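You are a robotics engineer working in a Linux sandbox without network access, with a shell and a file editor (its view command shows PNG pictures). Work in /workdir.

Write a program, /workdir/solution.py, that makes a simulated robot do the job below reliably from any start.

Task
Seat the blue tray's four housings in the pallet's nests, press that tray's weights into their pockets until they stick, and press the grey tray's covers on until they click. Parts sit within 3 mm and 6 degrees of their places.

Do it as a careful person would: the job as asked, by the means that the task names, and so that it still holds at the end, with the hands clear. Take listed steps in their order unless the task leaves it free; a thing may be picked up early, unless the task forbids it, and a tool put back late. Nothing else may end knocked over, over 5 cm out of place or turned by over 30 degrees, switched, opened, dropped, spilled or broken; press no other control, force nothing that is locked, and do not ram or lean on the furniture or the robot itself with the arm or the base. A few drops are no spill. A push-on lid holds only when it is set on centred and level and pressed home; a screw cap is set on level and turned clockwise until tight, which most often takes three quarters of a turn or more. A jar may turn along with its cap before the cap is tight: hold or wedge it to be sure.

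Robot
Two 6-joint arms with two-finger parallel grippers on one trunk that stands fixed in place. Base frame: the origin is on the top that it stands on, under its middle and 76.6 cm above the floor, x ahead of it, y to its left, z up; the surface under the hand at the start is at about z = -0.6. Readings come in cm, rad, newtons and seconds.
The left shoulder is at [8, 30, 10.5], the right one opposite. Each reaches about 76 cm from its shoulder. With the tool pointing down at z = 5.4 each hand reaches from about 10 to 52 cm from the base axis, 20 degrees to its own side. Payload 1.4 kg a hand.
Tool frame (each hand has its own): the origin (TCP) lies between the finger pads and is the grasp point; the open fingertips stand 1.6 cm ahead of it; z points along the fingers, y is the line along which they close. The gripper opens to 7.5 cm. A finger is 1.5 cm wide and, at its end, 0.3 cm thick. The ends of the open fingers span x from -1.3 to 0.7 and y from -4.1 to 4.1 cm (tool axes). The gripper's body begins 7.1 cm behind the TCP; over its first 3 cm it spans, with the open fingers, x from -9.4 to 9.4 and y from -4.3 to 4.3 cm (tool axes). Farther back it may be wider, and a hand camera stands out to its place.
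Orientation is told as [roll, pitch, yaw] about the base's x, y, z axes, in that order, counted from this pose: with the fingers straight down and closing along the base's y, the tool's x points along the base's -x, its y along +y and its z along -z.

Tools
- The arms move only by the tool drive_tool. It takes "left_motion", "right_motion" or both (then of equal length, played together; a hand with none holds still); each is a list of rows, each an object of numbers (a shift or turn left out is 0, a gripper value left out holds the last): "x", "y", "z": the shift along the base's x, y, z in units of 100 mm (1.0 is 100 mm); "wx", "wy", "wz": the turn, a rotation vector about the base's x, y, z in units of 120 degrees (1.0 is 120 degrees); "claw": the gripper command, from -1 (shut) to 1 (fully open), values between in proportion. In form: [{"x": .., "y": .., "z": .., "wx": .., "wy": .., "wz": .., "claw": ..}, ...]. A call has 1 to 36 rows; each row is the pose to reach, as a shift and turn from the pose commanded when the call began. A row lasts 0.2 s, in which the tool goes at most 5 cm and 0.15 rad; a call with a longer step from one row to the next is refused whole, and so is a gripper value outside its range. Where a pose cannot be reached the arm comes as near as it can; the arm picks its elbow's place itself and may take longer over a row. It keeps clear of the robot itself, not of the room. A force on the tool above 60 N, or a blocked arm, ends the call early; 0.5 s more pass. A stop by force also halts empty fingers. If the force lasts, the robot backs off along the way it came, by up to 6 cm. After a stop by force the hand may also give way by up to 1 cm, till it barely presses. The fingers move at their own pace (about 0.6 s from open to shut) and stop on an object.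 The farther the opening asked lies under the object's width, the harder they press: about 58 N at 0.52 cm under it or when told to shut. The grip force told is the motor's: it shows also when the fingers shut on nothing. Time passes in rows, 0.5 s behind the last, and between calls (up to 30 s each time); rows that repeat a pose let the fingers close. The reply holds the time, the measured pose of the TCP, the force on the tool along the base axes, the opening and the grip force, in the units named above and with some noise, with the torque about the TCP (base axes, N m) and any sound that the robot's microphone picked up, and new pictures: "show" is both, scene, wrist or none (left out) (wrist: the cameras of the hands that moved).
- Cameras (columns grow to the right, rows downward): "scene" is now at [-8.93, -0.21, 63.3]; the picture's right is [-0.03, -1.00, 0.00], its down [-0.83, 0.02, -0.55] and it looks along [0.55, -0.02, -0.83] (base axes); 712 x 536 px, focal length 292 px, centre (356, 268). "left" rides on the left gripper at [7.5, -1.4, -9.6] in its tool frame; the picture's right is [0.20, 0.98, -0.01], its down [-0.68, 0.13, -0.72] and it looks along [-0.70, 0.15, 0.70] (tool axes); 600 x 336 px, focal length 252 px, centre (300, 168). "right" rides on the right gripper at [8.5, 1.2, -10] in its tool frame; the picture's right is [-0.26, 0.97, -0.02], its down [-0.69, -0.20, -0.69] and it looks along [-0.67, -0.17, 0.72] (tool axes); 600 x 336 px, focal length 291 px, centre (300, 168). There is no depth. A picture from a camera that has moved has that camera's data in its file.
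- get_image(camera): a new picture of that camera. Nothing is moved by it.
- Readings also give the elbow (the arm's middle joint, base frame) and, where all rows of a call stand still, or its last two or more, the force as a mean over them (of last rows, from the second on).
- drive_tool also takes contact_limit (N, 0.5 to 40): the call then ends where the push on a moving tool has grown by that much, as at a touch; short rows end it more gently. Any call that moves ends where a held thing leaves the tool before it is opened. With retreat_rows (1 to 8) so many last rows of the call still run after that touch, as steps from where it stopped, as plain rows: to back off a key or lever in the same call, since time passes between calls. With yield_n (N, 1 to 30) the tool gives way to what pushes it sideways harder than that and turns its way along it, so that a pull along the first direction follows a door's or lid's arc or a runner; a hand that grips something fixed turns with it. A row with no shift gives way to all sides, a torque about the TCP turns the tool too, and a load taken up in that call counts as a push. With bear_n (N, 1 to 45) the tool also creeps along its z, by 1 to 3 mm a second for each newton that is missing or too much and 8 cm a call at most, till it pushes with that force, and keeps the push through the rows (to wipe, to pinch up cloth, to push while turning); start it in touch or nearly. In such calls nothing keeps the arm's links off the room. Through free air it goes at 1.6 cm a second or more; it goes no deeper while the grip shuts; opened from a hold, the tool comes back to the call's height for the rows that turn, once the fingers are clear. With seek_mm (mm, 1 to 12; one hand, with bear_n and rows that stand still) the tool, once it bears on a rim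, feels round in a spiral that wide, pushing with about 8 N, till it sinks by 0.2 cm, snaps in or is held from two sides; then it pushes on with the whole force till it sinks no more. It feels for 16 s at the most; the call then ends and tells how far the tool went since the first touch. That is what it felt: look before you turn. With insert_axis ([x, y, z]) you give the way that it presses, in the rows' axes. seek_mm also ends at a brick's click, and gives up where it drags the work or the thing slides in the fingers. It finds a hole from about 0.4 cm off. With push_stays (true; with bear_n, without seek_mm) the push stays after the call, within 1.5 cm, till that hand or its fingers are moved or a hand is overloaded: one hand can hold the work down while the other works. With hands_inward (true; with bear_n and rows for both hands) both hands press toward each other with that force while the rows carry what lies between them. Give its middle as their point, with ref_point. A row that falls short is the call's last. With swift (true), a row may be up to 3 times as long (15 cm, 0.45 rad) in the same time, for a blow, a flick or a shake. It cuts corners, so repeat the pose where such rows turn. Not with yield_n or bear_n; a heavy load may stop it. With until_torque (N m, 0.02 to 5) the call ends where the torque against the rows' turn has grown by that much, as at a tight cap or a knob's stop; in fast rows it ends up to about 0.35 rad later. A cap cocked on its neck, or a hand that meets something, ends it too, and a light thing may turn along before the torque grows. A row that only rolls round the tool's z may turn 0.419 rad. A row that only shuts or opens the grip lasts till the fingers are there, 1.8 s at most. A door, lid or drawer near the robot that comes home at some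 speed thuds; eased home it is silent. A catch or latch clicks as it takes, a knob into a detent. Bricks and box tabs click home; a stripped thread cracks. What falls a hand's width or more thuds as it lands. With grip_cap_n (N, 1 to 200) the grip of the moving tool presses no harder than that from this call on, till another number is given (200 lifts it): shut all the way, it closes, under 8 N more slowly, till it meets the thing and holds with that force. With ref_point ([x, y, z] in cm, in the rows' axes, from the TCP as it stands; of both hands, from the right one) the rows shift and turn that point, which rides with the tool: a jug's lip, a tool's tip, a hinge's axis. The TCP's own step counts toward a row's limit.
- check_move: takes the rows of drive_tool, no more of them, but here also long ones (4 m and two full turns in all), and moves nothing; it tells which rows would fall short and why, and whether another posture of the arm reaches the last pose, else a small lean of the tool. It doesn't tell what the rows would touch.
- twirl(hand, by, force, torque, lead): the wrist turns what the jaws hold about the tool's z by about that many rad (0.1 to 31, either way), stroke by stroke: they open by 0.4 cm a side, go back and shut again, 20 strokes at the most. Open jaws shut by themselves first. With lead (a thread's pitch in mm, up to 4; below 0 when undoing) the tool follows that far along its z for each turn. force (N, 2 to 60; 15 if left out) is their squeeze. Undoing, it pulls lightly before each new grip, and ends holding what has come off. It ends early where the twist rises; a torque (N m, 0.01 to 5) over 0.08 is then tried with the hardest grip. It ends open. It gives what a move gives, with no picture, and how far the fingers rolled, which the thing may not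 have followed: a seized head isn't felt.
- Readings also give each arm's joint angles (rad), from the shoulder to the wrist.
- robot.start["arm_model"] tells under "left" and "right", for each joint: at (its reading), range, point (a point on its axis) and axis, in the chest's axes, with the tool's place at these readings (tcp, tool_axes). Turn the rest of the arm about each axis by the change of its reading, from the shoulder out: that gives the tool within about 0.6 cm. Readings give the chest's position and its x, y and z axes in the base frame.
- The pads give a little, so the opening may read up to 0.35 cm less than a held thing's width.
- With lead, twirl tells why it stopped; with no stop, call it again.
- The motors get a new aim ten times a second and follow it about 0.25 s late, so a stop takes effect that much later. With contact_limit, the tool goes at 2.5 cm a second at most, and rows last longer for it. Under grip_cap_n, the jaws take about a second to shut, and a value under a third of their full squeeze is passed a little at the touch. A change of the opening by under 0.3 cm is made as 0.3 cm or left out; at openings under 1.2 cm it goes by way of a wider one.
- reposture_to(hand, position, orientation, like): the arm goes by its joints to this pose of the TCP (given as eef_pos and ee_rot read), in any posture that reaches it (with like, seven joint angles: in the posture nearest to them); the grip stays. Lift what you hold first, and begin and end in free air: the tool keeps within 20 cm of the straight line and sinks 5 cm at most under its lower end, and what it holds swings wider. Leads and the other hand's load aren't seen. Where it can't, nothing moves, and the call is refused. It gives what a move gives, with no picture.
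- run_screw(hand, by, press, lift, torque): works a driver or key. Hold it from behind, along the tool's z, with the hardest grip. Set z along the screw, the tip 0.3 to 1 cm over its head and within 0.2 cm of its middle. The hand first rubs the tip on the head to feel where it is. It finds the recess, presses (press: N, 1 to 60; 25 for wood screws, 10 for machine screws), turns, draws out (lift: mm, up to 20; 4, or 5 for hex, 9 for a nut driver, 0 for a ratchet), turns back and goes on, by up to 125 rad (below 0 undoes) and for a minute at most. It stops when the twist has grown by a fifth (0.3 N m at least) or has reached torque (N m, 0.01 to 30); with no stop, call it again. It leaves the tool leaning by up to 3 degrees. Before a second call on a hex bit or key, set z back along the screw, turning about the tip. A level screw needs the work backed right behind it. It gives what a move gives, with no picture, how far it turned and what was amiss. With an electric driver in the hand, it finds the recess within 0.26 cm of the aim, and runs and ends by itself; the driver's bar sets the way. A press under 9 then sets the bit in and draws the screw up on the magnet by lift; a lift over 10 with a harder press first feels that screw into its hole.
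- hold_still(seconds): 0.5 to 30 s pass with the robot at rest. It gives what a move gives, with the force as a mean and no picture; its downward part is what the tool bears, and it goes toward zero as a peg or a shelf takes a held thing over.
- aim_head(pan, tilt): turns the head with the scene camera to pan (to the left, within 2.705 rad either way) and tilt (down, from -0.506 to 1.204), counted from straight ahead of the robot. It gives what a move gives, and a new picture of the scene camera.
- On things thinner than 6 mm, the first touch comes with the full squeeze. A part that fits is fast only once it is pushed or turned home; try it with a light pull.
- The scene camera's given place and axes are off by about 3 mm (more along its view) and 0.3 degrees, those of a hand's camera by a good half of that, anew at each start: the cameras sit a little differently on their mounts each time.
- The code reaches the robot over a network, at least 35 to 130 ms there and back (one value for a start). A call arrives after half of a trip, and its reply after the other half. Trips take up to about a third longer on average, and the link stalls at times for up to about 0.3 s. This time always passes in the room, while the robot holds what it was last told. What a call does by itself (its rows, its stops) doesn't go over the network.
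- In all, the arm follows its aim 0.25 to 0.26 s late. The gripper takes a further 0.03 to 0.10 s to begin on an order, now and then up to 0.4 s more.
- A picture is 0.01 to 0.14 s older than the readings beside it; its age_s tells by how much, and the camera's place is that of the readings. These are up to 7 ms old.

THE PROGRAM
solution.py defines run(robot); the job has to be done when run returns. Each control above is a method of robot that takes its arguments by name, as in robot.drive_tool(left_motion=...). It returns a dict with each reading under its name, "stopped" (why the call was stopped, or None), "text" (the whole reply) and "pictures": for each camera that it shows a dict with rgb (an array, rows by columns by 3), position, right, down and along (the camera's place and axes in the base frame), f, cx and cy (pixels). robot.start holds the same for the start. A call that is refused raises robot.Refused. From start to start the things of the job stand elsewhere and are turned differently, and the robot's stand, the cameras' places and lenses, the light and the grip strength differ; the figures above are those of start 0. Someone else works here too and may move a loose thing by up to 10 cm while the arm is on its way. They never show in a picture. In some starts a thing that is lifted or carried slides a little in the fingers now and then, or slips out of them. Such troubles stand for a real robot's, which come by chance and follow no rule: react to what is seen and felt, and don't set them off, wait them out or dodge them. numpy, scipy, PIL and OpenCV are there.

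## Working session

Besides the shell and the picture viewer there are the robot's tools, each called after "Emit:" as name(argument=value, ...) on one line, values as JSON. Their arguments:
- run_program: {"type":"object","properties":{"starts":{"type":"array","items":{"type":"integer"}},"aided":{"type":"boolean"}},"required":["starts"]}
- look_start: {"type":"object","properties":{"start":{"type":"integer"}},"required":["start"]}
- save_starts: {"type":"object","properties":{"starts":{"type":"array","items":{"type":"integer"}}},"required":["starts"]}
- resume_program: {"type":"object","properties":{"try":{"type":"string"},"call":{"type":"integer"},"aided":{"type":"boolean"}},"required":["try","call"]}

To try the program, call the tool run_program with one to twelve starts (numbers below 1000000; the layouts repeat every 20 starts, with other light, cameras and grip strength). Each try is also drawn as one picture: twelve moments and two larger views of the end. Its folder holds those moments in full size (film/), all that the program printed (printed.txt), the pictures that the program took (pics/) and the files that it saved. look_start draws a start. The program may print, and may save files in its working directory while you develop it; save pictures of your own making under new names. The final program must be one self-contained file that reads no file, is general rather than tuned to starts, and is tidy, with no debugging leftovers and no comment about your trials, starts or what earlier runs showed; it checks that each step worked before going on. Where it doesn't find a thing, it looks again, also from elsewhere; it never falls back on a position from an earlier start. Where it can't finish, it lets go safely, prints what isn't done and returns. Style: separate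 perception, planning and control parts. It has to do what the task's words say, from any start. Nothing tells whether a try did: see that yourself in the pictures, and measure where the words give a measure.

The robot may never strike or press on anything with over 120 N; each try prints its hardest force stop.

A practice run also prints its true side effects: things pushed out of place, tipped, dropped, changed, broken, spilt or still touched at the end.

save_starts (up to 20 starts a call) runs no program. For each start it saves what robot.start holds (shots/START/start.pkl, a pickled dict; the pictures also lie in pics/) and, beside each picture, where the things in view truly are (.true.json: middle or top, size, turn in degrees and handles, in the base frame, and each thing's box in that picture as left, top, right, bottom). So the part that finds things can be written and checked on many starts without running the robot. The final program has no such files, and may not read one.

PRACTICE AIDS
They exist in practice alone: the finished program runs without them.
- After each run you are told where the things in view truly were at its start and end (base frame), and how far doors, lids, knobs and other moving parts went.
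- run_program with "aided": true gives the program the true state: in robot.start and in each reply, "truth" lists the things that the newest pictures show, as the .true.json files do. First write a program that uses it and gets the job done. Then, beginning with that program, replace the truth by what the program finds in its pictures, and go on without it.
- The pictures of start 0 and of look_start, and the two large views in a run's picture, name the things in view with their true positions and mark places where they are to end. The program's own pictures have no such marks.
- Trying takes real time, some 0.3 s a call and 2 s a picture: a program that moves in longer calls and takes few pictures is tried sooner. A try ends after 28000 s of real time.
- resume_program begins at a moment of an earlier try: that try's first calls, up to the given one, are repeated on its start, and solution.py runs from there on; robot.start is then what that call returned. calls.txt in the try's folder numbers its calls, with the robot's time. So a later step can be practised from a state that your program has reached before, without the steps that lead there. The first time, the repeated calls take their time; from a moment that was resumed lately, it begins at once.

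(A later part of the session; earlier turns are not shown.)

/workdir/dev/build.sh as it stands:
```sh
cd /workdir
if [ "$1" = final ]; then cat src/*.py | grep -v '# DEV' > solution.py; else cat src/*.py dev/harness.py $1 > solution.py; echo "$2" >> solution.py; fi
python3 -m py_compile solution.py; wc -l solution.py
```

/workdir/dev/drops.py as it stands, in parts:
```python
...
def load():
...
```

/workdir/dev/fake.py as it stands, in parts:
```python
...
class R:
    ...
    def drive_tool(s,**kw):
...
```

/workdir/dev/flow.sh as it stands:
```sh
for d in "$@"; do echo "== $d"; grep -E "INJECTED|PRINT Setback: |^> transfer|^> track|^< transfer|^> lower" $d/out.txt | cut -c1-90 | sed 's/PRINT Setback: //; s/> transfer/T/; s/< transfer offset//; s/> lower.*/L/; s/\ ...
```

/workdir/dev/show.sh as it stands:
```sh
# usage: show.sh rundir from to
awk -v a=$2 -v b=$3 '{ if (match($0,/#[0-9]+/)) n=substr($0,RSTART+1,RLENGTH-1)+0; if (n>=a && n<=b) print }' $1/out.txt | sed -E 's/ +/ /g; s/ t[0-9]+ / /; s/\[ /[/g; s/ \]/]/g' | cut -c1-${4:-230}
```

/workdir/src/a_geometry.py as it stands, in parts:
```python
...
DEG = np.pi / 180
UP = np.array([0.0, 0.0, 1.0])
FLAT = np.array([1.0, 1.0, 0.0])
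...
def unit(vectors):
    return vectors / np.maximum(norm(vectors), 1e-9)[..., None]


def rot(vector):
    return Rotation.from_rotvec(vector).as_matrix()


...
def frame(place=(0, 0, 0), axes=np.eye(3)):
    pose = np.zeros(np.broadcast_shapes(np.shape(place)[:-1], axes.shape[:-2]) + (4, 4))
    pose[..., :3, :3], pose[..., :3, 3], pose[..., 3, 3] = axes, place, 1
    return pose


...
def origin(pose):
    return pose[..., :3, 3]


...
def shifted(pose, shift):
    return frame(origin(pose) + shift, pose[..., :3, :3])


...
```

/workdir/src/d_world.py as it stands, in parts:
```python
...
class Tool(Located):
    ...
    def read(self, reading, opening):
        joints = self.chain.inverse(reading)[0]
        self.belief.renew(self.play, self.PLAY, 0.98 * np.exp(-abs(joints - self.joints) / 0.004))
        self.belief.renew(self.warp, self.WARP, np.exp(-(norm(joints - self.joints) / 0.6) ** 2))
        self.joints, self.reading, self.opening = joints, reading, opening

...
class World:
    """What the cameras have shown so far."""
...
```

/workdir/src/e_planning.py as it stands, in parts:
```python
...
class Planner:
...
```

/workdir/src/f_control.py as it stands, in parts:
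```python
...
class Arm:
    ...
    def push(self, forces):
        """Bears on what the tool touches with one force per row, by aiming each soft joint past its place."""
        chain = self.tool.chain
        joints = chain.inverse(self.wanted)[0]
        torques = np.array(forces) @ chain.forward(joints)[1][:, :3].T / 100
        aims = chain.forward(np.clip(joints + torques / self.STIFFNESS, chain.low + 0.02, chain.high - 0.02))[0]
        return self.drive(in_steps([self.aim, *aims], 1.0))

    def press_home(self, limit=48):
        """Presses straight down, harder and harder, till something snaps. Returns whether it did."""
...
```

Emit:
run_program(starts=[27,24,29,30], aided=true)

```text
start 27: the program ran to its end; ended at 614 s after 416 calls; force stops 0; side effects: none; picture: runs/022_start27/film.png
truly, at the start (base frame, cm): nest pallet middle [34.1, 5.3, 0.9], turned -93.0 degrees; speaker housing middle [31.5, 24.8, 2.2], turned 1.0 degrees; speaker housing middle [29.9, 37.8, 2.2], turned -5.0 degrees; speaker housing middle [43.6, 24.2, 2.2], turned -51.0 degrees; speaker housing middle [44.3, 36.8, 2.2], turned -171.0 degrees; ballast weight middle [53.3, 21.2, 1.4], turned -7.0 degrees; housing cover middle [39.0, -14.8, 0.9], turned 43.0 degrees; ballast weight middle [53.2, 26.0, 1.4], turned 163.0 degrees; housing cover middle [37.6, -26.5, 0.9], turned 164.0 degrees; ballast weight middle [53.9, 31.2, 1.4], turned -167.0 degrees; housing cover middle [23.9, -10.9, 1.0], turned 109.0 degrees; ballast weight middle [54.6, 36.7, 1.4], turned 8.0 degrees; housing cover middle [24.0, -25.0, 0.9], turned 161.0 degrees; housing tray middle [40.6, 30.1, 0.6], turned 85.0 degrees; steel weight middle [31.7, -39.9, 1.2],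 turned -11.0 degrees; work board middle [46.6, 39.9, -0.2], turned -95.0 degrees
truly, at the end (base frame, cm): nest pallet middle [34.1, 5.3, 0.9], turned -93.0 degrees; speaker housing middle [27.7, 0.4, 2.6], turned -4.0 degrees; speaker housing middle [28.2, 10.7, 2.6], turned -4.0 degrees; speaker housing middle [40.1, -0.3, 2.6], turned -1.0 degrees; speaker housing middle [40.5, 10.2, 2.6], turned 177.0 degrees; ballast weight middle [40.1, -0.3, 2.7], turned -4.0 degrees; housing cover middle [39.9, -0.3, 4.7], turned 179.0 degrees; ballast weight middle [27.7, 0.4, 2.7], turned 177.0 degrees; housing cover middle [27.5, 0.4, 4.7], turned 175.0 degrees; housing cover middle [40.3, 10.2, 4.7], turned 177.0 degrees; housing cover middle [28.4, 10.7, 4.7], turned -1.0 degrees; steel weight middle [25.1, -53.8, 2.0], turned 79.0 degrees; steel weight middle [22.2, -48.7, 1.1], turned -70.0 degrees; steel weight middle [23.8, -56.2, 1.7], turned -51.0 degrees; steel weight middle [23.4, -53.6, 0.9], turned 8.0 degrees; steel weight middle [25.0, -54.1, 1.5], turned 129.0 degrees
All housings are seated, with their weights stuck and their covers clicked on.
real 857 cpu 75

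start 24: the program ran to its end; ended at 619 s after 459 calls; force stops 0; side effects: none; picture: runs/022_start24/film.png
truly, at the start (base frame, cm): nest pallet middle [30.8, -7.8, 0.4], turned -91.0 degrees; speaker housing middle [26.4, 12.7, 1.7], turned 82.0 degrees; speaker housing middle [26.7, 24.4, 1.7], turned -24.0 degrees; speaker housing middle [38.6, 13.1, 1.7], turned 99.0 degrees; speaker housing middle [38.6, 24.7, 1.7], turned -165.0 degrees; ballast weight middle [48.2, 12.0, 1.0], turned 19.0 degrees; housing cover middle [38.1, -25.3, 0.4], turned -4.0 degrees; ballast weight middle [48.9, 16.7, 1.0], turned 3.0 degrees; housing cover middle [37.0, -37.0, 0.4], turned -175.0 degrees; ballast weight middle [48.0, 21.8, 1.0], turned 3.0 degrees; housing cover middle [24.3, -26.5, 0.4], turned 176.0 degrees; ballast weight middle [48.2, 27.7, 1.0], turned -7.0 degrees; housing cover middle [23.1, -37.0, 0.4], turned 171.0 degrees; work board middle [39.7, 29.9, -0.7], turned -90.0 degrees; mobile phone middle [37.2, 36.3, 0.0], turned -89.0 degrees; housing tray middle [35.3, 19.0, 0.1], turned 92.0 degrees
truly, at the end (base frame, cm): nest pallet middle [30.8, -7.8, 0.4], turned -91.0 degrees; speaker housing middle [36.9, -13.1, 2.2], turned -3.0 degrees; speaker housing middle [24.6, -2.5, 2.2], turned -2.0 degrees; speaker housing middle [24.5, -12.9, 2.2], turned 179.0 degrees; speaker housing middle [37.0, -2.8, 2.2], turned 177.0 degrees; ballast weight middle [36.9, -13.1, 2.2], turned -4.0 degrees; housing cover middle [37.2, -2.8, 4.3], turned -1.0 degrees; housing cover middle [36.7, -13.1, 4.3], turned 177.0 degrees; housing cover middle [24.4, -2.5, 4.3], turned 179.0 degrees; ballast weight middle [24.6,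 -2.5, 2.2], turned -1.0 degrees; housing cover middle [24.3, -12.9, 4.3], turned 178.0 degrees; steel weight middle [23.9, -53.8, 0.7], turned 43.0 degrees; steel weight middle [25.1, -54.7, 1.1], turned 30.0 degrees; steel weight middle [23.8, -57.1, 0.5], turned 1.0 degrees; steel weight middle [28.5, -56.6, 1.8], turned -61.0 degrees; steel weight middle [28.8, -54.4, 1.1], turned 38.0 degrees
truly, parts that move: kitchen scale tare button slides from 0 (shut) to 2 (open) mm: -0 at the start, -0 to -0 on the way, -0 at the end
All housings are seated, with their weights stuck and their covers clicked on.
real 884 cpu 76

start 29: the program ran to its end; ended at 674 s after 449 calls; force stops 0; side effects: none; picture: runs/022_start29/film.png
truly, at the start (base frame, cm): nest pallet middle [33.4, 7.2, 0.9], turned -80.0 degrees; speaker housing middle [26.0, 26.1, 2.2], turned 139.0 degrees; speaker housing middle [23.4, 39.9, 2.2], turned -16.0 degrees; speaker housing middle [37.5, 27.1, 2.2], turned 36.0 degrees; speaker housing middle [36.5, 41.1, 2.2], turned -177.0 degrees; ballast weight middle [48.7, 27.1, 1.5], turned 12.0 degrees; housing cover middle [41.6, -9.9, 0.9], turned 160.0 degrees; ballast weight middle [48.3, 31.9, 1.5], turned -9.0 degrees; housing cover middle [42.6, -21.0, 0.9], turned -168.0 degrees; ballast weight middle [48.3, 37.2, 1.5], turned -10.0 degrees; housing cover middle [27.7, -12.2, 0.9], turned -158.0 degrees; ballast weight middle [47.3, 42.2, 1.5], turned 179.0 degrees; housing cover middle [28.8, -23.3, 0.9], turned -50.0 degrees; steel weight middle [39.4, -36.9, 1.2], turned -1.0 degrees; housing tray middle [35.4, 33.6, 0.6], turned 95.0 degrees; steel weight middle [39.2, -40.1, 0.9], turned -50.0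 degrees
truly, at the end (base frame, cm): nest pallet middle [33.4, 7.2, 0.9], turned -80.0 degrees; speaker housing middle [28.1, 1.0, 2.6], turned -169.0 degrees; speaker housing middle [26.4, 11.2, 2.6], turned 10.0 degrees; speaker housing middle [40.5, 3.2, 2.6], turned 10.0 degrees; speaker housing middle [38.5, 13.4, 2.6], turned -170.0 degrees; ballast weight middle [40.5, 3.2, 2.7], turned 10.0 degrees; housing cover middle [26.2, 11.2, 4.8], turned -170.0 degrees; housing cover middle [40.7, 3.2, 4.8], turned 11.0 degrees; housing cover middle [38.7, 13.5, 4.8], turned 11.0 degrees; housing cover middle [28.3, 1.0, 4.8], turned 9.0 degrees; steel weight middle [31.7, -47.2, 1.2], turned -59.0 degrees; steel weight middle [33.9, -51.8, 0.9], turned 19.0 degrees; steel weight middle [31.6, -43.8, 0.9], turned 6.0 degrees; steel weight middle [34.7, -54.3, 1.7], turned -40.0 degrees; steel weight middle [35.5, -51.7, 2.1], turned 90.0 degrees; steel weight middle [35.5, -52.1, 1.6], turned 139.0 degrees
truly, parts that move: kitchen scale tare button slides from 0 (shut) to 2 (open) mm: -0 at the start, -0 to -0 on the way, -0 at the end
All housings are seated, with their weights stuck and their covers clicked on.
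real 954 cpu 83

start 30: the program ran to its end; ended at 898 s after 607 calls; force stops 0; side effects: none; picture: runs/022_start30/film.png
truly, at the start (base frame, cm): nest pallet middle [34.0, -8.3, 0.7], turned -96.0 degrees; speaker housing middle [31.1, 13.0, 2.0], turned -29.0 degrees; speaker housing middle [33.2, 23.5, 2.0], turned 5.0 degrees; speaker housing middle [43.3, 11.1, 2.0], turned -147.0 degrees; speaker housing middle [46.4, 22.9, 2.0], turned 53.0 degrees; ballast weight middle [53.4, 8.5, 1.2], turned 179.0 degrees; housing cover middle [37.5, -26.7, 0.7], turned -47.0 degrees; ballast weight middle [53.6, 14.2, 1.2], turned 175.0 degrees; housing cover middle [38.8, -38.0, 0.7], turned 36.0 degrees; ballast weight middle [54.9, 18.9, 1.2], turned -38.0 degrees; housing cover middle [25.5, -25.4, 0.7], turned -52.0 degrees; ballast weight middle [55.3, 24.2, 1.2], turned 5.0 degrees; housing cover middle [23.9, -36.9, 0.7], turned 125.0 degrees; mobile phone middle [45.6, 34.0, 0.3], turned -95.0 degrees; work board middle [47.3, 27.3, -0.4], turned -96.0 degrees; cover tray middle [31.1, -31.8, -0.1], turned -97.0 degrees
truly, at the end (base frame, cm): nest pallet middle [34.0, -8.3, 0.7], turned -96.0 degrees; speaker housing middle [39.5, -14.1, 2.4], turned 175.0 degrees; speaker housing middle [28.3, -2.6, 2.4], turned -6.0 degrees; speaker housing middle [27.2, -12.8, 2.4], turned 175.0 degrees; speaker housing middle [40.7, -3.8, 2.4], turned -5.0 degrees; housing cover middle [39.7, -14.1, 4.5], turned -7.0 degrees; ballast weight middle [39.5, -14.1, 2.5], turned 176.0 degrees; housing cover middle [40.5, -3.8, 4.6], turned 171.0 degrees; ballast weight middle [40.7, -3.8, 2.5], turned -6.0 degrees; housing cover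 middle [28.5, -2.6, 4.5], turned -7.0 degrees; housing cover middle [27.0, -12.8, 4.5], turned 174.0 degrees; steel weight middle [22.8, -54.2, 1.0], turned 36.0 degrees; steel weight middle [23.8, -55.3, 1.3], turned 24.0 degrees; steel weight middle [22.3, -57.5, 0.7], turned -5.0 degrees; steel weight middle [27.0, -57.5, 2.0], turned -67.0 degrees; steel weight middle [26.0, -58.3, 1.3], turned -173.0 degrees
truly, parts that move: kitchen scale tare button slides from 0 (shut) to 2 (open) mm: -0 at the start, -0 to -0 on the way, -0 at the end
All housings are seated, with their weights stuck and their covers clicked on.
real 1336 cpu 114
```

```bash
cd /workdir && sh dev/flow.sh runs/022_start*; python3 dev/covstat.py | grep 022; python3 dev/covz.py | grep 022
```

```text
== runs/022_start24

T left H4 [  | L |  [0.04 0.01 0.33 0.58] [0.04 0.02 0.01]
T right H2 [ | L |  [0.01 0.01 0.24 0.65] [0.01 0.   0.01]
T left H3 [2 | a housing isn't where it was seen. | > track_down [26.58 24.64 -0.94]
T left H3 [2 | L |  [0.03 0.01 0.04 0.72] [-0.   -0.03  0.01]
T left H5 [3 | L |  [0.07 0.02 0.1  0.91] [0.06 0.02 0.02]
T left W6 [  | INJECTED pallet [-1.21  0.91  0.  ] 4.67618283 | L |  ok
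T left W7 [2 | INJECTED pallet [ 0.82 -4.18  0.  ] 11.2223514 | L |  [0.05 0.12 3.58 0.56] [-0.04  0.03  0.12]
T left W7 [2 | L |  ok
T left W9 [3 | L |  ok
T left W8 [2 | L |  [0.09 0.05 0.72 0.65] [0.09 0.   0.05]
T right W8 [ | L |  ok
T right C13  | L |  ok
T right C12  | L | L |  ok
T right C11  | L |  ok
T right C10  | INJECTED pallet [-5.43 -0.65  0.  ] 6.17357869 | the seat for a cover isn't where it was.
T right C10  | L |  ok
== runs/022_start27

T left H5 [2 | L |  [0.04 0.01 0.28 0.18] [ 0.02 -0.03  0.01]
T left H4 [4 | INJECTED pallet [-0.5   6.78  0.  ] 8.28457838 | the seat for a housing isn't where it was.
T left H4 [4 | L |  [0.02 0.01 0.23 0.15] [-0.01 -0.02  0.01]
T left H2 [2 | INJECTED pallet [-0.59  1.21  0.  ] -3.1441123 | L |  [0.03 0.   0.29 1.61] [ 0.03 -0.01  0.  ]
T left H3 [4 | INJECTED pallet [-4.99 -3.57  0.  ] 7.52200951 | the seat for a housing isn't where it was.
T left H3 [4 | L |  [0.02 0.02 0.13 2.26] [ 0.01 -0.02  0.02]
T left W7 [2 | L |  ok
T left W9 [4 | INJECTED pallet [-0.47 -1.01  0.  ] 4.10455564 | L |  ok
T left W8 [2 | INJECTED pallet [-0.27 -0.36  0.  ] -5.9181943 | L |  ok
T left W6 [4 | L |  ok
T right C12  | INJECTED pallet [-0.58  0.54  0.  ] 11.4716865 | L |  ok
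T left C10 [ | L |  ok
T right C11  | INJECTED pallet [0.38 1.93 0.  ] -6.9603272534 | L |  ok
T right C13  | L |  ok
== runs/022_start29

T left H3 [2 | INJECTED pallet [-2.75 -4.16  0.  ] -1.0293702 | the seat for a housing isn't where it was.
T left H3 [2 | L |  [0.02 0.01 0.21 1.31] [ 0.02 -0.01  0.01]
T left H5 [4 | L |  [0.05 0.01 0.16 0.74] [ 0.05 -0.01  0.01]
T left H2 [2 | INJECTED pallet [-1.93  0.7   0.  ] -4.8402675 | L |  [0.03 0.01 0.15 0.5 ] [ 0.01 -0.03  0.01]
T left H4 [3 | INJECTED pallet [-1.4  -2.32  0.  ] 11.0183263 | the seat for a housing isn't where it was.
T left H4 [3 | L |  [0.03 0.   0.07 0.6 ] [-0.03 -0.01  0.  ]
T left W6 [2 | L |  ok
T left W8 [4 | L |  ok
T left W7 [2 | L |  ok
T left W9 [3 | L |  ok
T right C12  | INJECTED pallet [-0.59  0.48  0.  ] -5.6537134 | the seat for a cover isn't where it was.
T right C12  | L |  ok
T left C10 [ | L |  ok
T right C11  | L |  ok
T right C13  | L |  ok
== runs/022_start30

T left H5 [  | L |  [0.03 0.01 0.2  1.07] [-0.01 -0.03  0.01]
T right H4 [ | INJECTED pallet [-0.03 -1.07  0.  ] 7.90479961 | the seat for a housing isn't where it was.
T right H4 [ | a housing isn't where it was seen. | > track_down [30.95 13.36 -0.72]
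T right H4 [ | L |  [0.08 0.01 0.31 0.19] [-0.07  0.04  0.01]
T left H3 [2 | L |  [ 0.06 -0.    0.11  0.83] [ 0.06  0.03 -0.  ]
T left H2 [4 | INJECTED pallet [-0.47 -2.14  0.  ] 0.47096321 | L |  [0.03 0.02 0.16 0.42] [ 0.   -0.03  0.02]
T left W6 [  | a weight slipped out of the fingers. | > track_down [49.96 12.53 -0.73]
T left W6 [3 | L |  [0.09 0.04 0.19 0.99] [-0.01 -0.08  0.04]
T right W6 [ | L |  ok
T left W7 [  | a weight slipped out of the fingers. | > track_down [51.53  8.73 -0.74]
T left W7 [  | L |  ok
T left W9 [2 | L |  ok
T left W8 [4 | INJECTED pallet [-0.94 -1.02  0.  ] -1.8769910 | L |  ok
T right C12  | L |  ok
T right C13  | INJECTED pallet [ 0.78 -6.43  0.  ] 4.76486103 | the seat for a cover isn't where it was.
T right C13  | L | L | L | L | L | L |  [0.16 0.2  4.52 0.15] [-0.02 -0.16  0.2 ]
T right C13  | L | L |  ok
T right C10  | L |  ok
T right C11  | L |  ok
022_start24  r:pp   0.02 x1 | r:Hp   0.17 x2 | r:-p   0.06 x1 | r:ppp  0.11 x1
022_start27  r:HHH  0.21 x1 | l:Hp   0.03 x1 | r:pp   0.09 x1 | r:Hp   0.05 x1
022_start29  r:ppppp 0.14 x1 | l:H--  0.21 x1 | r:Hp   0.09 x1 | r:ppp  0.14 x1
022_start30  r:pp   0.12 x1 | r:Hp   0.16 x6 | r:--   0.34 x2 | r:Hp   0.17 x1 | r:pppp 0.12 x1
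022_start24 0.07:24* 0.32:47,50 0.11:29,32* 0.10:24* 0.09:25*
022_start27 0.43:25,30* 0.06:26,33* 0.04:27,33* 0.13:25*
022_start29 0.10:26,34* 0.02:28,33* 0.08:30,36* 0.11:25,39*
022_start30 0.09:28* 0.35:39,51 0.35:42,50 0.37:48,52 0.39:47,50 0.38:44,49 0.44:40,50 0.37:43,48 0.39:40,51 0.12:26* 0.06:29*
```

```bash
cd /workdir && grep -n -B7 "slipped" runs/022_start30/out.txt | cut -c1-230; grep -n "lower right C13" runs/022_start30/out.txt | head -3; awk '/> place right C13/{n++} n>=2 && /LOOK| err |^< lower|^> lower|^> transfer/' runs/022_start30/out.txt | sed 's/W[0-9] err[^C]*C/C/' | cut -c1-190 | head -60
```

```text
232-  #148 t270 close_on.settle.steer l2 [53.48 14.04  2.67] e [ 0.17 -0.14 -0.09] F [ 6 -3  0] o 3.08
233-  #149 t271 pick.close_on.grip l3 [53.51 14.23  2.65] e [ 0.2   0.05 -0.11] F [ 2 -1  0] o 2.07
234-  #150 t272 pick.rise.steer l3 [53.51 14.18  3.85] e [-0.   -0.06 -0.3 ] F [-2  1 -2] o 2.07
235-  #151 LOOK W6:24/0.67/0 W7:60/0.87/0 W8:55/0.82/1 W9:60/0.82/0
236-       W6 err [ 0.    0.32 -0.22] yaw -0.2 tilt 0.7/0 inhand [-0.01  0.01  0.02  0.18  0.43  0.13] W7 err [-0.01  0.25 -0.12] yaw 0.5 tilt 0.3/0 W8 err [-0.01  0.3  -0.12] yaw 0.2 tilt 0.2/0
237-> place left W6 [ 27.15 -12.83   2.57]
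238-  #152 t274 moved.bring.travel l16 [46.23 10.15  7.18] e [19.39 23.38 -0.52] F [-1  1 -1] o 0.0 stopped in row 5 (left hand): the held thing left the tool; the commanded pose is now the measured one
239:PRINT Setback: a weight slipped out of the fingers.
--
344-  #220 t385 close_on.settle.steer l2 [53.16  8.58  2.85] e [0.01 0.08 0.04] F [-2  1  0] o 3.08
345-  #221 t386 pick.close_on.grip l3 [53.25  8.61  2.9 ] e [0.1  0.11 0.09] F [-3  2  0] o 2.07
346-  #222 t388 pick.rise.steer l3 [53.16  8.65  4.62] e [-0.09  0.03  0.22] F [-7  3 -2] o 2.07
347-  #223 LOOK W7:24/0.67/0 W8:60/0.87/1 W9:46/0.93/0
348-       W7 err [-0.09  0.34 -0.2 ] yaw 0.7 tilt 1.0/1 inhand [ 0.01  0.03  0.02 -0.97  0.44  0.23]
349-> place left W7 [ 27.1  -12.71   2.57]
350-  #224 t390 moved.bring.travel l18 [47.39  7.68  7.31] e [20.55 20.78 -0.57] F [ 0  0 -1] o 0.0 stopped in row 5 (left hand): the held thing left the tool; the commanded pose is now the measured one
351:PRINT Setback: a weight slipped out of the fingers.
598:> lower right C13 [40.74 -3.7   4.31] (0, 0)
621:> lower right C13 [40.75 -3.72  4.31] (0, 0)
642:> lower right C13 [40.76 -3.83  4.3 ] (-0.16, 0)
  #385 LOOK C13:99/0.87/0 C12:109/1.00/1 P0:55/0.87/1 W7:57/1.00/0 H2:40/0.93/15 H5:53/0.85/1
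       H2 err [ 0.02  0.11 -0.14] yaw -0.9 tilt 0.4/0 C13 err [-0.1   0.28 -0.09] yaw 0.4 tilt 0.4/1 inhand [-0.01 -0.   -0.02  0.04 -0.04  0.14]
> lower right C13 [40.74 -3.7   4.31] (0, 0)
  #391 LOOK C13:99/0.84/2 C12:110/0.97/1 P0:66/0.86/1 H5:49/0.92/0 W7:36/1.00/1
       H2 err [ 0.02  0.11 -0.14] yaw -0.9 tilt 0.4/0 C13 err [-0.02  0.27 -0.14] yaw 0.0 tilt 0.3/0 inhand [ 0.01 -0.01 -0.03  0.12 -0.02  0.14]
< lower offset [0.27 0.35 1.27 1.07] [ 0.01 -0.27  0.34]
  #404 LOOK C13:99/0.83/1 C12:104/0.99/1 P0:58/0.91/0 W7:60/1.00/0 H5:55/1.00/0
       H2 err [ 0.04  0.09 -0.14] yaw -1.9 tilt 0.4/0 C13 err [-0.04  0.26 -0.1 ] yaw -0.2 tilt 1.8/2 inhand [ 0.02 -0.01  0.    1.95 -0.31 -0.17]
> lower right C13 [40.75 -3.72  4.31] (0, 0)
  #408 LOOK C13:98/0.82/3 C12:108/0.97/0 P0:66/0.86/1 H5:50/0.92/0 W7:31/1.00/1
       H2 err [ 0.03  0.1  -0.14] yaw -1.9 tilt 0.4/0 C13 err [-0.03  0.25 -0.05] yaw 0.2 tilt 0.6/0 inhand [-0.   -0.02  0.    1.98 -0.23 -0.18]
< lower offset [0.19 0.35 1.22 0.76] [ 0.06 -0.19  0.35]
  #421 LOOK C13:99/0.87/0 C12:109/1.00/1 P0:55/0.89/0 W7:58/1.00/0 H5:53/1.00/0 H2:41/0.85/3
       H2 err [ 0.05 -0.02 -0.15] yaw -2.3 tilt 0.4/0 C13 err [-0.02  0.24 -0.11] yaw 0.1 tilt 1.0/1 inhand [-0.   -0.01  0.03  2.41  0.24 -0.19]
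> lower right C13 [40.76 -3.83  4.3 ] (-0.16, 0)
  #426 LOOK C13:99/0.84/3 C12:110/0.97/1 P0:64/0.86/2 H5:50/0.92/0 W7:32/1.00/0
       H2 err [ 0.03  0.   -0.14] yaw -2.3 tilt 0.4/0 C13 err [-0.02  0.27 -0.05] yaw 0.7 tilt 0.4/1 inhand [-0.   -0.01 -0.    2.42  0.42 -0.29]
  #432 LOOK C13:99/0.86/1 C12:110/0.96/0 P0:63/0.87/1 H5:49/0.98/0 W7:31/1.00/0
       H2 err [ 0.02  0.01 -0.14] yaw -2.3 tilt 0.4/0 C13 err [-0.01  0.25 -0.16] yaw 0.7 tilt 0.8/1 inhand [-0.01 -0.01 -0.    2.42  0.5  -0.36]
< lower offset [0.22 0.37 0.95 0.87] [-0.21 -0.05  0.37]
  #445 LOOK C13:100/0.88/0 C12:109/0.99/1 P0:56/0.88/0 W7:60/1.00/0 H5:55/0.98/0 H2:40/0.97/1
       H2 err [ 0.15 -0.07 -0.14] yaw -2.2 tilt 0.4/0 C13 err [ 0.06  0.17 -0.15] yaw 0.6 tilt 0.4/1 inhand [ 0.   -0.    0.    2.6   0.5  -0.41]
> lower right C13 [40.76 -3.88  4.31] (0.16, 0)
  #450 LOOK C13:99/0.84/2 C12:110/0.97/0 P0:60/0.88/0 H5:50/0.98/0 W7:35/1.00/0
       H2 err [ 0.04 -0.06 -0.14] yaw -1.2 tilt 0.4/0 C13 err [ 0.01  0.22 -0.21] yaw 0.3 tilt 0.5/1 inhand [-0.   -0.02 -0.01  2.63  0.68 -0.43]
< lower offset [0.33 0.39 1.55 0.35] [ 0.18 -0.28  0.39]
  #464 LOOK C13:99/0.87/0 C12:109/1.00/0 P0:53/0.91/0 W7:57/1.00/0 H2:42/0.95/1 H5:53/0.98/0
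       H2 err [ 0.06 -0.01 -0.14] yaw -2.9 tilt 0.4/0 C13 err [-0.02  0.21 -0.13] yaw 0.2 tilt 1.3/2 inhand [-0.02 -0.01 -0.01  3.04  1.42 -0.61]
> lower right C13 [40.78 -3.92  4.31] (0, 0.14)
  #468 LOOK C13:100/0.81/1 C12:109/0.96/0 P0:62/0.84/1 H5:51/1.00/0 W7:37/1.00/0
       H2 err [ 0.05  0.01 -0.14] yaw -2.8 tilt 0.4/0 C13 err [-0.04  0.26 -0.15] yaw -0.3 tilt 0.4/1 inhand [-0.02 -0.01 -0.02  3.09  1.49 -0.5 ]
< lower offset [0.24 0.38 0.99 0.27] [-0.11 -0.21  0.38]
  #480 LOOK C13:100/0.87/0 C12:115/0.99/0 P0:54/0.91/0 W7:56/1.00/0 H2:42/0.86/0 H5:53/1.00/0
       H2 err [ 0.08 -0.11 -0.14] yaw -3.7 tilt 0.4/0 C13 err [-0.01  0.21 -0.18] yaw 0.6 tilt 0.7/1 inhand [-0.02 -0.03  0.01  2.61  0.65 -0.52]
> lower right C13 [40.79 -3.92  4.31] (0, -0.14)
  #483 LOOK C13:99/0.84/4 C12:114/0.97/0 P0:63/0.89/0 H5:47/0.98/0 W7:30/1.00/0
       H2 err [ 0.07 -0.1  -0.14] yaw -3.7 tilt 0.4/0 C13 err [-0.03  0.25 -0.22] yaw 0.0 tilt 0.7/1 inhand [-0.01 -0.    0.    2.56  0.69 -0.48]
< lower offset [0.06 0.44 0.22 0.2 ] [ 0.05 -0.04  0.44]
  #494 LOOK C13:109/0.86/8 C12:105/0.97/1 P0:64/0.84/0 H5:49/1.00/0 W7:36/1.00/0
       H2 err [ 0.07 -0.01 -0.14] yaw -3.8 tilt 0.4/0 C13 err [ 0.02  0.17 -0.24] yaw 1.4 tilt 4.4/5
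> transfer right C13 [40.78 -3.92  4.31]
  #496 LOOK C13:116/0.92/2 H4:63/0.92/2 W6:31/1.00/0
       H2 err [ 0.07 -0.01 -0.14] yaw -4.0 tilt 0.4/0 C13 err [ 0.02  0.15 -0.22] yaw 0.3 tilt 4.8/5
  #498 LOOK C13:102/0.91/1 H4:61/0.90/1 W6:39/1.00/0
       H2 err [ 0.06  0.   -0.13] yaw -4.0 tilt 0.4/0 C13 err [-0.01  0.16 -0.22] yaw 0.2 tilt 4.8/5
  #508 LOOK C13:98/0.94/4 H4:59/0.90/1 W6:35/1.00/0
       H2 err [ 0.05 -0.09 -0.13] yaw -2.9 tilt 0.4/0 C13 err [ 0.04  0.2  -0.23] yaw 0.3 tilt 5.0/5 inhand [ 0.18  0.16 -0.14  0.09  0.03  0.18]
  #510 LOOK C13:99/0.94/1 H2:68/0.84/1 H4:57/0.95/6 W6:41/1.00/1 W8:24/0.96/1
       C13 err [ 0.02  0.13 -0.16] yaw 0.2 tilt 1.4/1 inhand [ 0.16  0.17 -0.11  0.18 -0.17  0.4 ]
> lower right C13 [40.77 -3.82  4.31] (0, 0)
  #517 LOOK C13:99/0.83/0 H4:52/0.75/1 W6:35/1.00/5
       H2 err [ 0.06 -0.01 -0.14] yaw -2.4 tilt 0.4/0 C13 err [-0.14  0.26 -0.1 ] yaw 0.5 tilt 0.3/0 inhand [ 0.16  0.17 -0.11  0.21 -0.17  0.43]
< lower offset [0.04 0.37 0.43 0.97] [-0.03 -0.03  0.37]
  #530 LOOK C13:99/0.93/3 H2:73/0.93/1 H4:50/0.96/2 W8:31/1.00/1 W6:27/1.00/1
       C13 err [-0.02  0.15 -0.17] yaw 0.1 tilt 3.4/4 inhand [ 0.21  0.2  -0.11  3.15 -1.48  0.01]
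> lower right C13 [40.75 -3.76  4.31] (0, 0)
  #535 LOOK C13:101/0.92/3 H4:51/0.84/3 W6:36/1.00/2
       H2 err [ 0.06  0.04 -0.14] yaw -2.0 tilt 0.4/0 C13 err [-0.16  0.26 -0.11] yaw -0.1 tilt 0.7/0 inhand [ 0.19  0.2  -0.1   3.24 -1.65  0.14]
< lower offset [0.14 0.39 0.61 0.83] [-0.11 -0.1   0.39]
  #547 LOOK C13:111/0.95/2 H4:51/0.78/1 W6:33/1.00/1
```

```bash
cd /workdir && sh dev/show.sh runs/022_start30 392 400 150; sed -n 395,399p runs/022_start30/calls.txt | cut -c1-120; sh dev/show.sh runs/020_start20 234 236 150; sed -n 234,237p runs/020_start20/calls.txt | cut -c1-120; cat src/a_geometry.py | sed -n 1,200p
```

```text
 #392 g.lower.steer r2 [40.94 -4.09 7.28] e [0.03 -0.02 -0.01] F [4 4 0] o 2.1
 #393 g.lower.steer r2 [40.86 -4.13 7.15] e [-0.06 -0.05 0.03] F [5 3 2] o 2.1
 #394 g.lower.steer r2 [40.85 -4.2 7.09] e [-0.07 -0.12 0.15] F [4 3 3] o 2.1
 #395 g.lower.steer r2 [40.82 -4.21 6.99] e [-0.11 -0.13 0.22] F [2 0 3] o 2.1
 #396 g.lower.steer r2 [40.83 -4.21 6.94] e [-0.1 -0.13 0.34] F [1 0 5] o 2.1
 #397 g.lower.steer r2 [40.93 -4.33 6.86] e [0. -0.25 0.43] F [-2 0 9] o 2.1
< lower offset [0.27 0.35 1.27 1.07] [0.01 -0.27 0.34]
 #398 click_on.press_home.push r5 [40.69 -4.43 5.9] e [-0.24 -0.1 -0.96] F [-3 2 27] o 2.13
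 #399 click_on.press_home.push r3 [40.65 -4.48 5.69] e [-0.28 -0.15 -1.17] F [-3 1 39] o 2.13
 #400 click_on.press_home.push r3 [40.6 -4.55 5.56] e [-0.33 -0.22 -1.3] F [2 8 51] o 2.13
395 640.3 s drive_tool
396 641.3 s drive_tool
397 642.3 s drive_tool
398 643.9 s drive_tool
399 645.1 s drive_tool
 #234 g.lower.steer r2 [22.04 4.45 6.7] e [-0.1 -0.21 0.16] F [0 -2 5] o 2.18
 #235 g.lower.steer r2 [22.06 4.45 6.64] e [-0.08 -0.21 0.27] F [-1 -3 8] o 2.18
< lower offset [0.25 0.39 1. 0.04] [-0.09 -0.23 0.38]
 #236 click_on.press_home.push r4 [21.91 4.32 6.19] e [-0.15 -0.13 -0.45] F [2 3 28] o 2.18
234 337.7 s drive_tool
235 338.8 s drive_tool
236 340.2 s drive_tool
237 341.6 s drive_tool
"""Seats four speaker housings in a pallet and fits their weights and covers.

Lengths are in cm, angles in rad, and poses are 4 x 4 matrices (or stacks of them).
"""
import itertools
from collections import defaultdict
from dataclasses import dataclass

import cv2
import numpy as np
from scipy.linalg import block_diag
from scipy.optimize import linear_sum_assignment
from scipy.spatial.transform import Rotation

# =============================================================================
# Geometry
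# =============================================================================

DEG = np.pi / 180
UP = np.array([0.0, 0.0, 1.0])
FLAT = np.array([1.0, 1.0, 0.0])


def norm(vectors):
    return np.linalg.norm(vectors, axis=-1)


def unit(vectors):
    return vectors / np.maximum(norm(vectors), 1e-9)[..., None]


def rot(vector):
    return Rotation.from_rotvec(vector).as_matrix()


def rotvec(pose):
    return Rotation.from_matrix(pose[..., :3, :3]).as_rotvec()


def orthonormal(matrix):
    u, _, vt = np.linalg.svd(np.array(matrix, float))
    return u @ vt


def frame(place=(0, 0, 0), axes=np.eye(3)):
    pose = np.zeros(np.broadcast_shapes(np.shape(place)[:-1], axes.shape[:-2]) + (4, 4))
    pose[..., :3, :3], pose[..., :3, 3], pose[..., 3, 3] = axes, place, 1
    return pose


def level(place, yaw=0.0):
    return frame(place, rot(np.multiply.outer(yaw, UP)))


def origin(pose):
    return pose[..., :3, 3]


def inv(pose):
    return np.linalg.inv(pose)


def apply(pose, points):
    return np.asarray(points) @ pose[..., :3, :3].swapaxes(-1, -2) + pose[..., None, :3, 3]


def shifted(pose, shift):
    return frame(origin(pose) + shift, pose[..., :3, :3])


def twist(six):
    """The pose given by a shift and a rotation vector."""
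    return frame(six[..., :3], rot(six[..., 3:]))


def untwist(pose):
    return np.concatenate([origin(pose), rotvec(pose)], -1)


def yaw_of(pose):
    return np.arctan2(pose[..., 1, 0], pose[..., 0, 0])


def tilt_of(pose):
    return np.arccos(np.clip(abs(pose[..., 2, 2]), 0, 1))


def apart(a, b):
    """The distance of two poses as seen from above."""
    return norm((origin(a) - origin(b)) * FLAT)


class Chain:
    """The kinematics of one arm as its motors see it."""
    JOINTS = [0, 1, 3, 4, 5, 6]

    def __init__(self, start, hand):
        model, chest = start["arm_model"][hand], np.array(start["chest position"])
        self.home = np.array(model["at"])[self.JOINTS]
        self.low, self.high = np.array(model["range"])[self.JOINTS].T
        self.points = np.array(model["point"])[self.JOINTS] + chest
        self.axes = unit(np.array(model["axis"], float)[self.JOINTS])
        self.tool = frame(model["tcp"] + chest, orthonormal(model["tool_axes"]).T)

    def forward(self, joints):
        """The tool's pose, and how it shifts and turns with each joint."""
        turns = rot(((joints - self.home)[..., None] * self.axes).reshape(-1, 3)).reshape(joints.shape + (3, 3))
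        links = frame(self.points, turns) @ frame(-self.points)
        for k in range(1, 6):
            links[..., k, :, :] = links[..., k - 1, :, :] @ links[..., k, :, :]
        tool = links[..., 5, :, :] @ self.tool
        axes = (links[..., :3, :3] @ self.axes[..., None])[..., 0]
        levers = origin(tool)[..., None, :] - origin(links @ frame(self.points))
        return tool, np.concatenate([np.cross(axes, levers), axes], -1)

    def shoulder_toward(self, places):
        """Where the shoulder joint is when the arm points to each place."""
        base, shoulder = self.points[:2]
        return base * FLAT + shoulder * UP + norm((shoulder - base) * FLAT) * unit((places - base) * FLAT)

    def swung(self, tool, shift):
        """The tool's pose after a small shift that is made with the wrist at rest."""
        joints = self.inverse(tool)[0]
        before, slopes = self.forward(joints)
        joints[:3] += np.linalg.solve(slopes[:3, :3].T, shift)
        return self.forward(joints)[0] @ inv(before) @ tool

    def inverse(self, tool, joints=None):
        """The joint angles for tool poses, and how far they stay inside their ranges (below 0: no way)."""
        if joints is None:
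            x, y, _ = np.moveaxis(origin(tool) - self.points[0], -1, 0)
            joints = np.broadcast_to(self.home, tool.shape[:-2] + (6,)).copy()
            joints[..., 0] += np.arctan2(y, x) * self.axes[0, 2]
            upright, slopes = self.forward(joints)
            joints[..., 5] += (rotvec(tool @ inv(upright)) * slopes[..., 5, 3:]).sum(-1)
        scale = np.repeat([1.0, 20.0], 3)
        for _ in range(30):
            reached, slopes = self.forward(joints)
            error = np.concatenate([origin(tool) - origin(reached), rotvec(tool @ inv(reached))], -1) * scale
            if abs(error).max() < 1e-3:
                break
            slopes = slopes * scale
            step = np.linalg.solve(slopes @ slopes.swapaxes(-1, -2) + 0.1 * np.eye(6), slopes @ error[..., None])[..., 0]
            joints = joints + step / np.maximum(1, abs(step).max(-1, keepdims=True) / 0.4)
        margin = np.minimum(joints - self.low, self.high - joints).min(-1)
        return joints, np.where(norm(error) < 0.05, margin, -1.0)
```

```bash
cd /workdir && cp solution.py /tmp/keep.py && cat > solution.py <<'E'
import numpy as np
def run(robot):
    def show(r): print(r['time'],r['right_eef_pos'],r['right_contact_force'],[l for l in r['text'].split('\n') if not l.startswith(('left_','right_','chest','head','stops so','time','left joints allow','right joints allow'))])
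    show(robot.start)
    show(robot.drive_tool(right_motion=[dict(x=0)]*2,bear_n=10,seek_mm=4,insert_axis=[0,0,-1]))
    show(robot.drive_tool(right_motion=[dict(x=0)]*15,bear_n=40))
E
```

```text
(no output)
```

Emit:
resume_program(try="022_start30", call=397)

```text
start 30: the program ran to its end; ended at 663 s after 2 calls; force stops 0; side effects: batch cover1 is still touched; picture: runs/023_start30/film.png
truly, at the start (base frame, cm): nest pallet middle [34.0, -8.3, 0.7], turned -96.0 degrees; speaker housing middle [31.1, 13.0, 2.0], turned -29.0 degrees; speaker housing middle [33.2, 23.5, 2.0], turned 5.0 degrees; speaker housing middle [43.3, 11.1, 2.0], turned -147.0 degrees; speaker housing middle [46.4, 22.9, 2.0], turned 53.0 degrees; ballast weight middle [53.4, 8.5, 1.2], turned 179.0 degrees; housing cover middle [37.5, -26.7, 0.7], turned -47.0 degrees; ballast weight middle [53.6, 14.2, 1.2], turned 175.0 degrees; housing cover middle [38.8, -38.0, 0.7], turned 36.0 degrees; ballast weight middle [54.9, 18.9, 1.2], turned -38.0 degrees; housing cover middle [25.5, -25.4, 0.7], turned -52.0 degrees; ballast weight middle [55.3, 24.2, 1.2], turned 5.0 degrees; housing cover middle [23.9, -36.9, 0.7], turned 125.0 degrees; mobile phone middle [45.6, 34.0, 0.3], turned -95.0 degrees; work board middle [47.3, 27.3, -0.4], turned -96.0 degrees; cover tray middle [31.1, -31.8, -0.1], turned -97.0 degrees
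truly, at the end (base frame, cm): nest pallet middle [34.0, -8.3, 0.7], turned -96.0 degrees; speaker housing middle [39.6, -14.1, 2.4], turned 173.0 degrees; speaker housing middle [28.3, -2.6, 2.4], turned -6.0 degrees; speaker housing middle [27.3, -12.8, 2.4], turned 173.0 degrees; speaker housing middle [40.8, -3.8, 2.4], turned -6.0 degrees; ballast weight middle [27.3, -12.8, 2.5], turned 176.0 degrees; housing cover middle [37.5, -26.7, 0.7], turned -47.0 degrees; ballast weight middle [39.6, -14.1, 2.5], turned 174.0 degrees; housing cover middle [40.5, -4.3, 4.8], turned 175.0 degrees; ballast weight middle [40.7, -3.8, 2.5], turned -7.0 degrees; housing cover middle [28.5, -2.6, 4.5], turned -7.0 degrees; ballast weight middle [28.3, -2.6, 2.5], turned -7.0 degrees; housing cover middle [23.9, -36.9, 0.7], turned 125.0 degrees; kitchen scale tare button middle [31.8, 62.5, 1.3], slid to -0.0 (shut 0.0, open 0.2); leaflet middle [57.5, -20.3, 12.7], turned -96.0 degrees; housing tray middle [41.2, 17.6, 0.4], turned 84.0 degrees
truly, parts that move: kitchen scale tare button slides from 0 (shut) to 2 (open) mm: -0 at the start, -0 to -0 on the way, -0 at the end
642.3 [40.93, -4.34, 6.85] [-2.3, -0.5, 8.4] []
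659.1 [40.75, -4.17, 6.74] [-2.9, -4.0, 9.9] ['the right tool went since the first touch: [-0.18, 0.13, -0.1]']
662.7 [40.68, -4.69, 5.73] [-6.7, 0.8, 38.4] []
```

```bash
cd /workdir && python3 - <<'E'
import pickle
L=pickle.load(open('runs/022_start30/log.pkl','rb')); pickle.dump(L[0][2],open('/workdir/dev/st30.pkl','wb'))
E
cat > dev/slide.py <<'E'

def run(robot):
    import pickle
    st=pickle.load(open('/workdir/dev/st30.pkl','rb')); now=robot.start
    class R:
        start=st; Refused=robot.Refused; drive_tool=staticmethod(robot.drive_tool)
    W=World(st); arm=Arm(R,'right',W,Planner(W)); arm.read(now); arm.aim=arm.wanted=arm.tool.reading
    # the commanded pose at that moment
    L=pickle.load(open('/workdir/dev/aim30.pkl','rb')); arm.aim=L
    start=arm.tool.reading; side=np.zeros(3)
    for k in range(16):
        goal=shifted(start,min(0.2+0.025*k,.45)*rot(k*60*DEG*UP)[:,0])
        err=(origin(goal)-origin(arm.tool.reading))*FLAT
        arm.wanted=goal
        arm.push([6*unit(err)-9*UP]*2)
        print(k,origin(goal)-origin(start),origin(arm.tool.reading)-origin(start),arm.force)
        if (origin(arm.tool.reading)-origin(start))[2]<-.35: break
    print(arm.press_home(),origin(arm.tool.reading)-origin(start))
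E
python3 - <<'E'
import pickle
exec(open('/workdir/src/a_geometry.py').read())
L=pickle.load(open('/workdir/runs/022_start30/log.pkl','rb'))
def rd(r): return frame(r['right_eef_pos'],Rotation.from_euler('xyz',r['right_ee_rot']).as_matrix()@np.diag([-1.,1,-1]))
aim=rd(L[0][2])
for n,kw,r in L[1:398]:
    if 'right_motion' in kw:
        x=kw['right_motion'][-1]
        aim=rd(r) if r['stopped'] else frame(origin(aim)+10*np.array([x['x'],x['y'],x['z']]),rot(np.array([x['wx'],x['wy'],x['wz']])*120*DEG)@aim[:3,:3])
print(origin(aim),L[397][2]['right_eef_pos']); pickle.dump(aim,open('/workdir/dev/aim30.pkl','wb'))
E
sh dev/build.sh dev/slide.py
```

```text
[41.1800453  -3.63237636  6.35072109] [40.93, -4.33, 6.86]
1856 solution.py
```

Emit:
resume_program(try="022_start30", call=397)

```text
start 30: the program ran to its end; ended at 664 s after 16 calls; force stops 0; side effects: batch cover1 is still touched; picture: runs/024_start30/film.png
truly, at the start (base frame, cm): nest pallet middle [34.0, -8.3, 0.7], turned -96.0 degrees; speaker housing middle [31.1, 13.0, 2.0], turned -29.0 degrees; speaker housing middle [33.2, 23.5, 2.0], turned 5.0 degrees; speaker housing middle [43.3, 11.1, 2.0], turned -147.0 degrees; speaker housing middle [46.4, 22.9, 2.0], turned 53.0 degrees; ballast weight middle [53.4, 8.5, 1.2], turned 179.0 degrees; housing cover middle [37.5, -26.7, 0.7], turned -47.0 degrees; ballast weight middle [53.6, 14.2, 1.2], turned 175.0 degrees; housing cover middle [38.8, -38.0, 0.7], turned 36.0 degrees; ballast weight middle [54.9, 18.9, 1.2], turned -38.0 degrees; housing cover middle [25.5, -25.4, 0.7], turned -52.0 degrees; ballast weight middle [55.3, 24.2, 1.2], turned 5.0 degrees; housing cover middle [23.9, -36.9, 0.7], turned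 125.0 degrees; mobile phone middle [45.6, 34.0, 0.3], turned -95.0 degrees; work board middle [47.3, 27.3, -0.4], turned -96.0 degrees; cover tray middle [31.1, -31.8, -0.1], turned -97.0 degrees
truly, at the end (base frame, cm): nest pallet middle [34.0, -8.3, 0.7], turned -96.0 degrees; speaker housing middle [39.6, -14.1, 2.4], turned 173.0 degrees; speaker housing middle [28.3, -2.6, 2.4], turned -6.0 degrees; speaker housing middle [27.3, -12.8, 2.4], turned 173.0 degrees; speaker housing middle [40.7, -3.8, 2.5], turned -6.0 degrees; ballast weight middle [27.3, -12.8, 2.5], turned 176.0 degrees; housing cover middle [37.5, -26.7, 0.7], turned -47.0 degrees; ballast weight middle [39.6, -14.1, 2.5], turned 174.0 degrees; housing cover middle [41.0, -4.9, 4.8], turned 172.0 degrees; housing cover middle [28.5, -2.6, 4.5], turned -7.0 degrees; housing cover middle [23.9, -36.9, 0.7], turned 125.0 degrees; kitchen scale tare button middle [31.8, 62.5, 1.3], slid to -0.0 (shut 0.0, open 0.2); leaflet middle [57.5, -20.3, 12.7], turned -96.0 degrees; housing tray middle [41.2, 17.6, 0.4], turned 84.0 degrees; cover tray middle [31.1, -31.8, -0.1], turned -97.0 degrees; kitchen scale middle [41.3, 66.3, 0.3], turned -101.0 degrees
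truly, parts that move: kitchen scale tare button slides from 0 (shut) to 2 (open) mm: -0 at the start, -0 to -0 on the way, -0 at the end
0 [0.2 0.  0. ] [ 0.31 -0.11 -0.15] [-2.   4.2 19.2]
1 [0.11 0.19 0.  ] [-0.18  0.39 -0.24] [ 2.  -1.5 19.1]
2 [-0.12  0.22  0.  ] [ 0.1  -0.31 -0.21] [-1.4  5.6 20.7]
3 [-0.27  0.    0.  ] [-0.29  0.19 -0.24] [ 3.8  1.6 18.7]
4 [-0.15 -0.26  0.  ] [ 0.22 -0.88 -0.21] [-1.8  4.8 19. ]
5 [ 0.16 -0.28  0.  ] [ 0.1  -0.26 -0.24] [-3.9 -3.8 12.2]
6 [0.35 0.   0.  ] [ 0.51 -0.15 -0.31] [-6.1 -4.8 11.2]
7 [0.19 0.32 0.  ] [ 0.11  0.12 -0.31] [ 2.6 -6.1 11.2]
8 [-0.2   0.35  0.  ] [ 0.    0.03 -0.35] [ 7.  -0.6 15.4]
9 [-0.42  0.    0.  ] [-0.09 -0.25 -0.3 ] [ 6.4  1.5 15.6]
10 [-0.23 -0.39  0.  ] [ 0.09 -0.73 -0.37] [ 3.4  5.9 17.3]
False [ 0.38 -0.82 -0.17]
```

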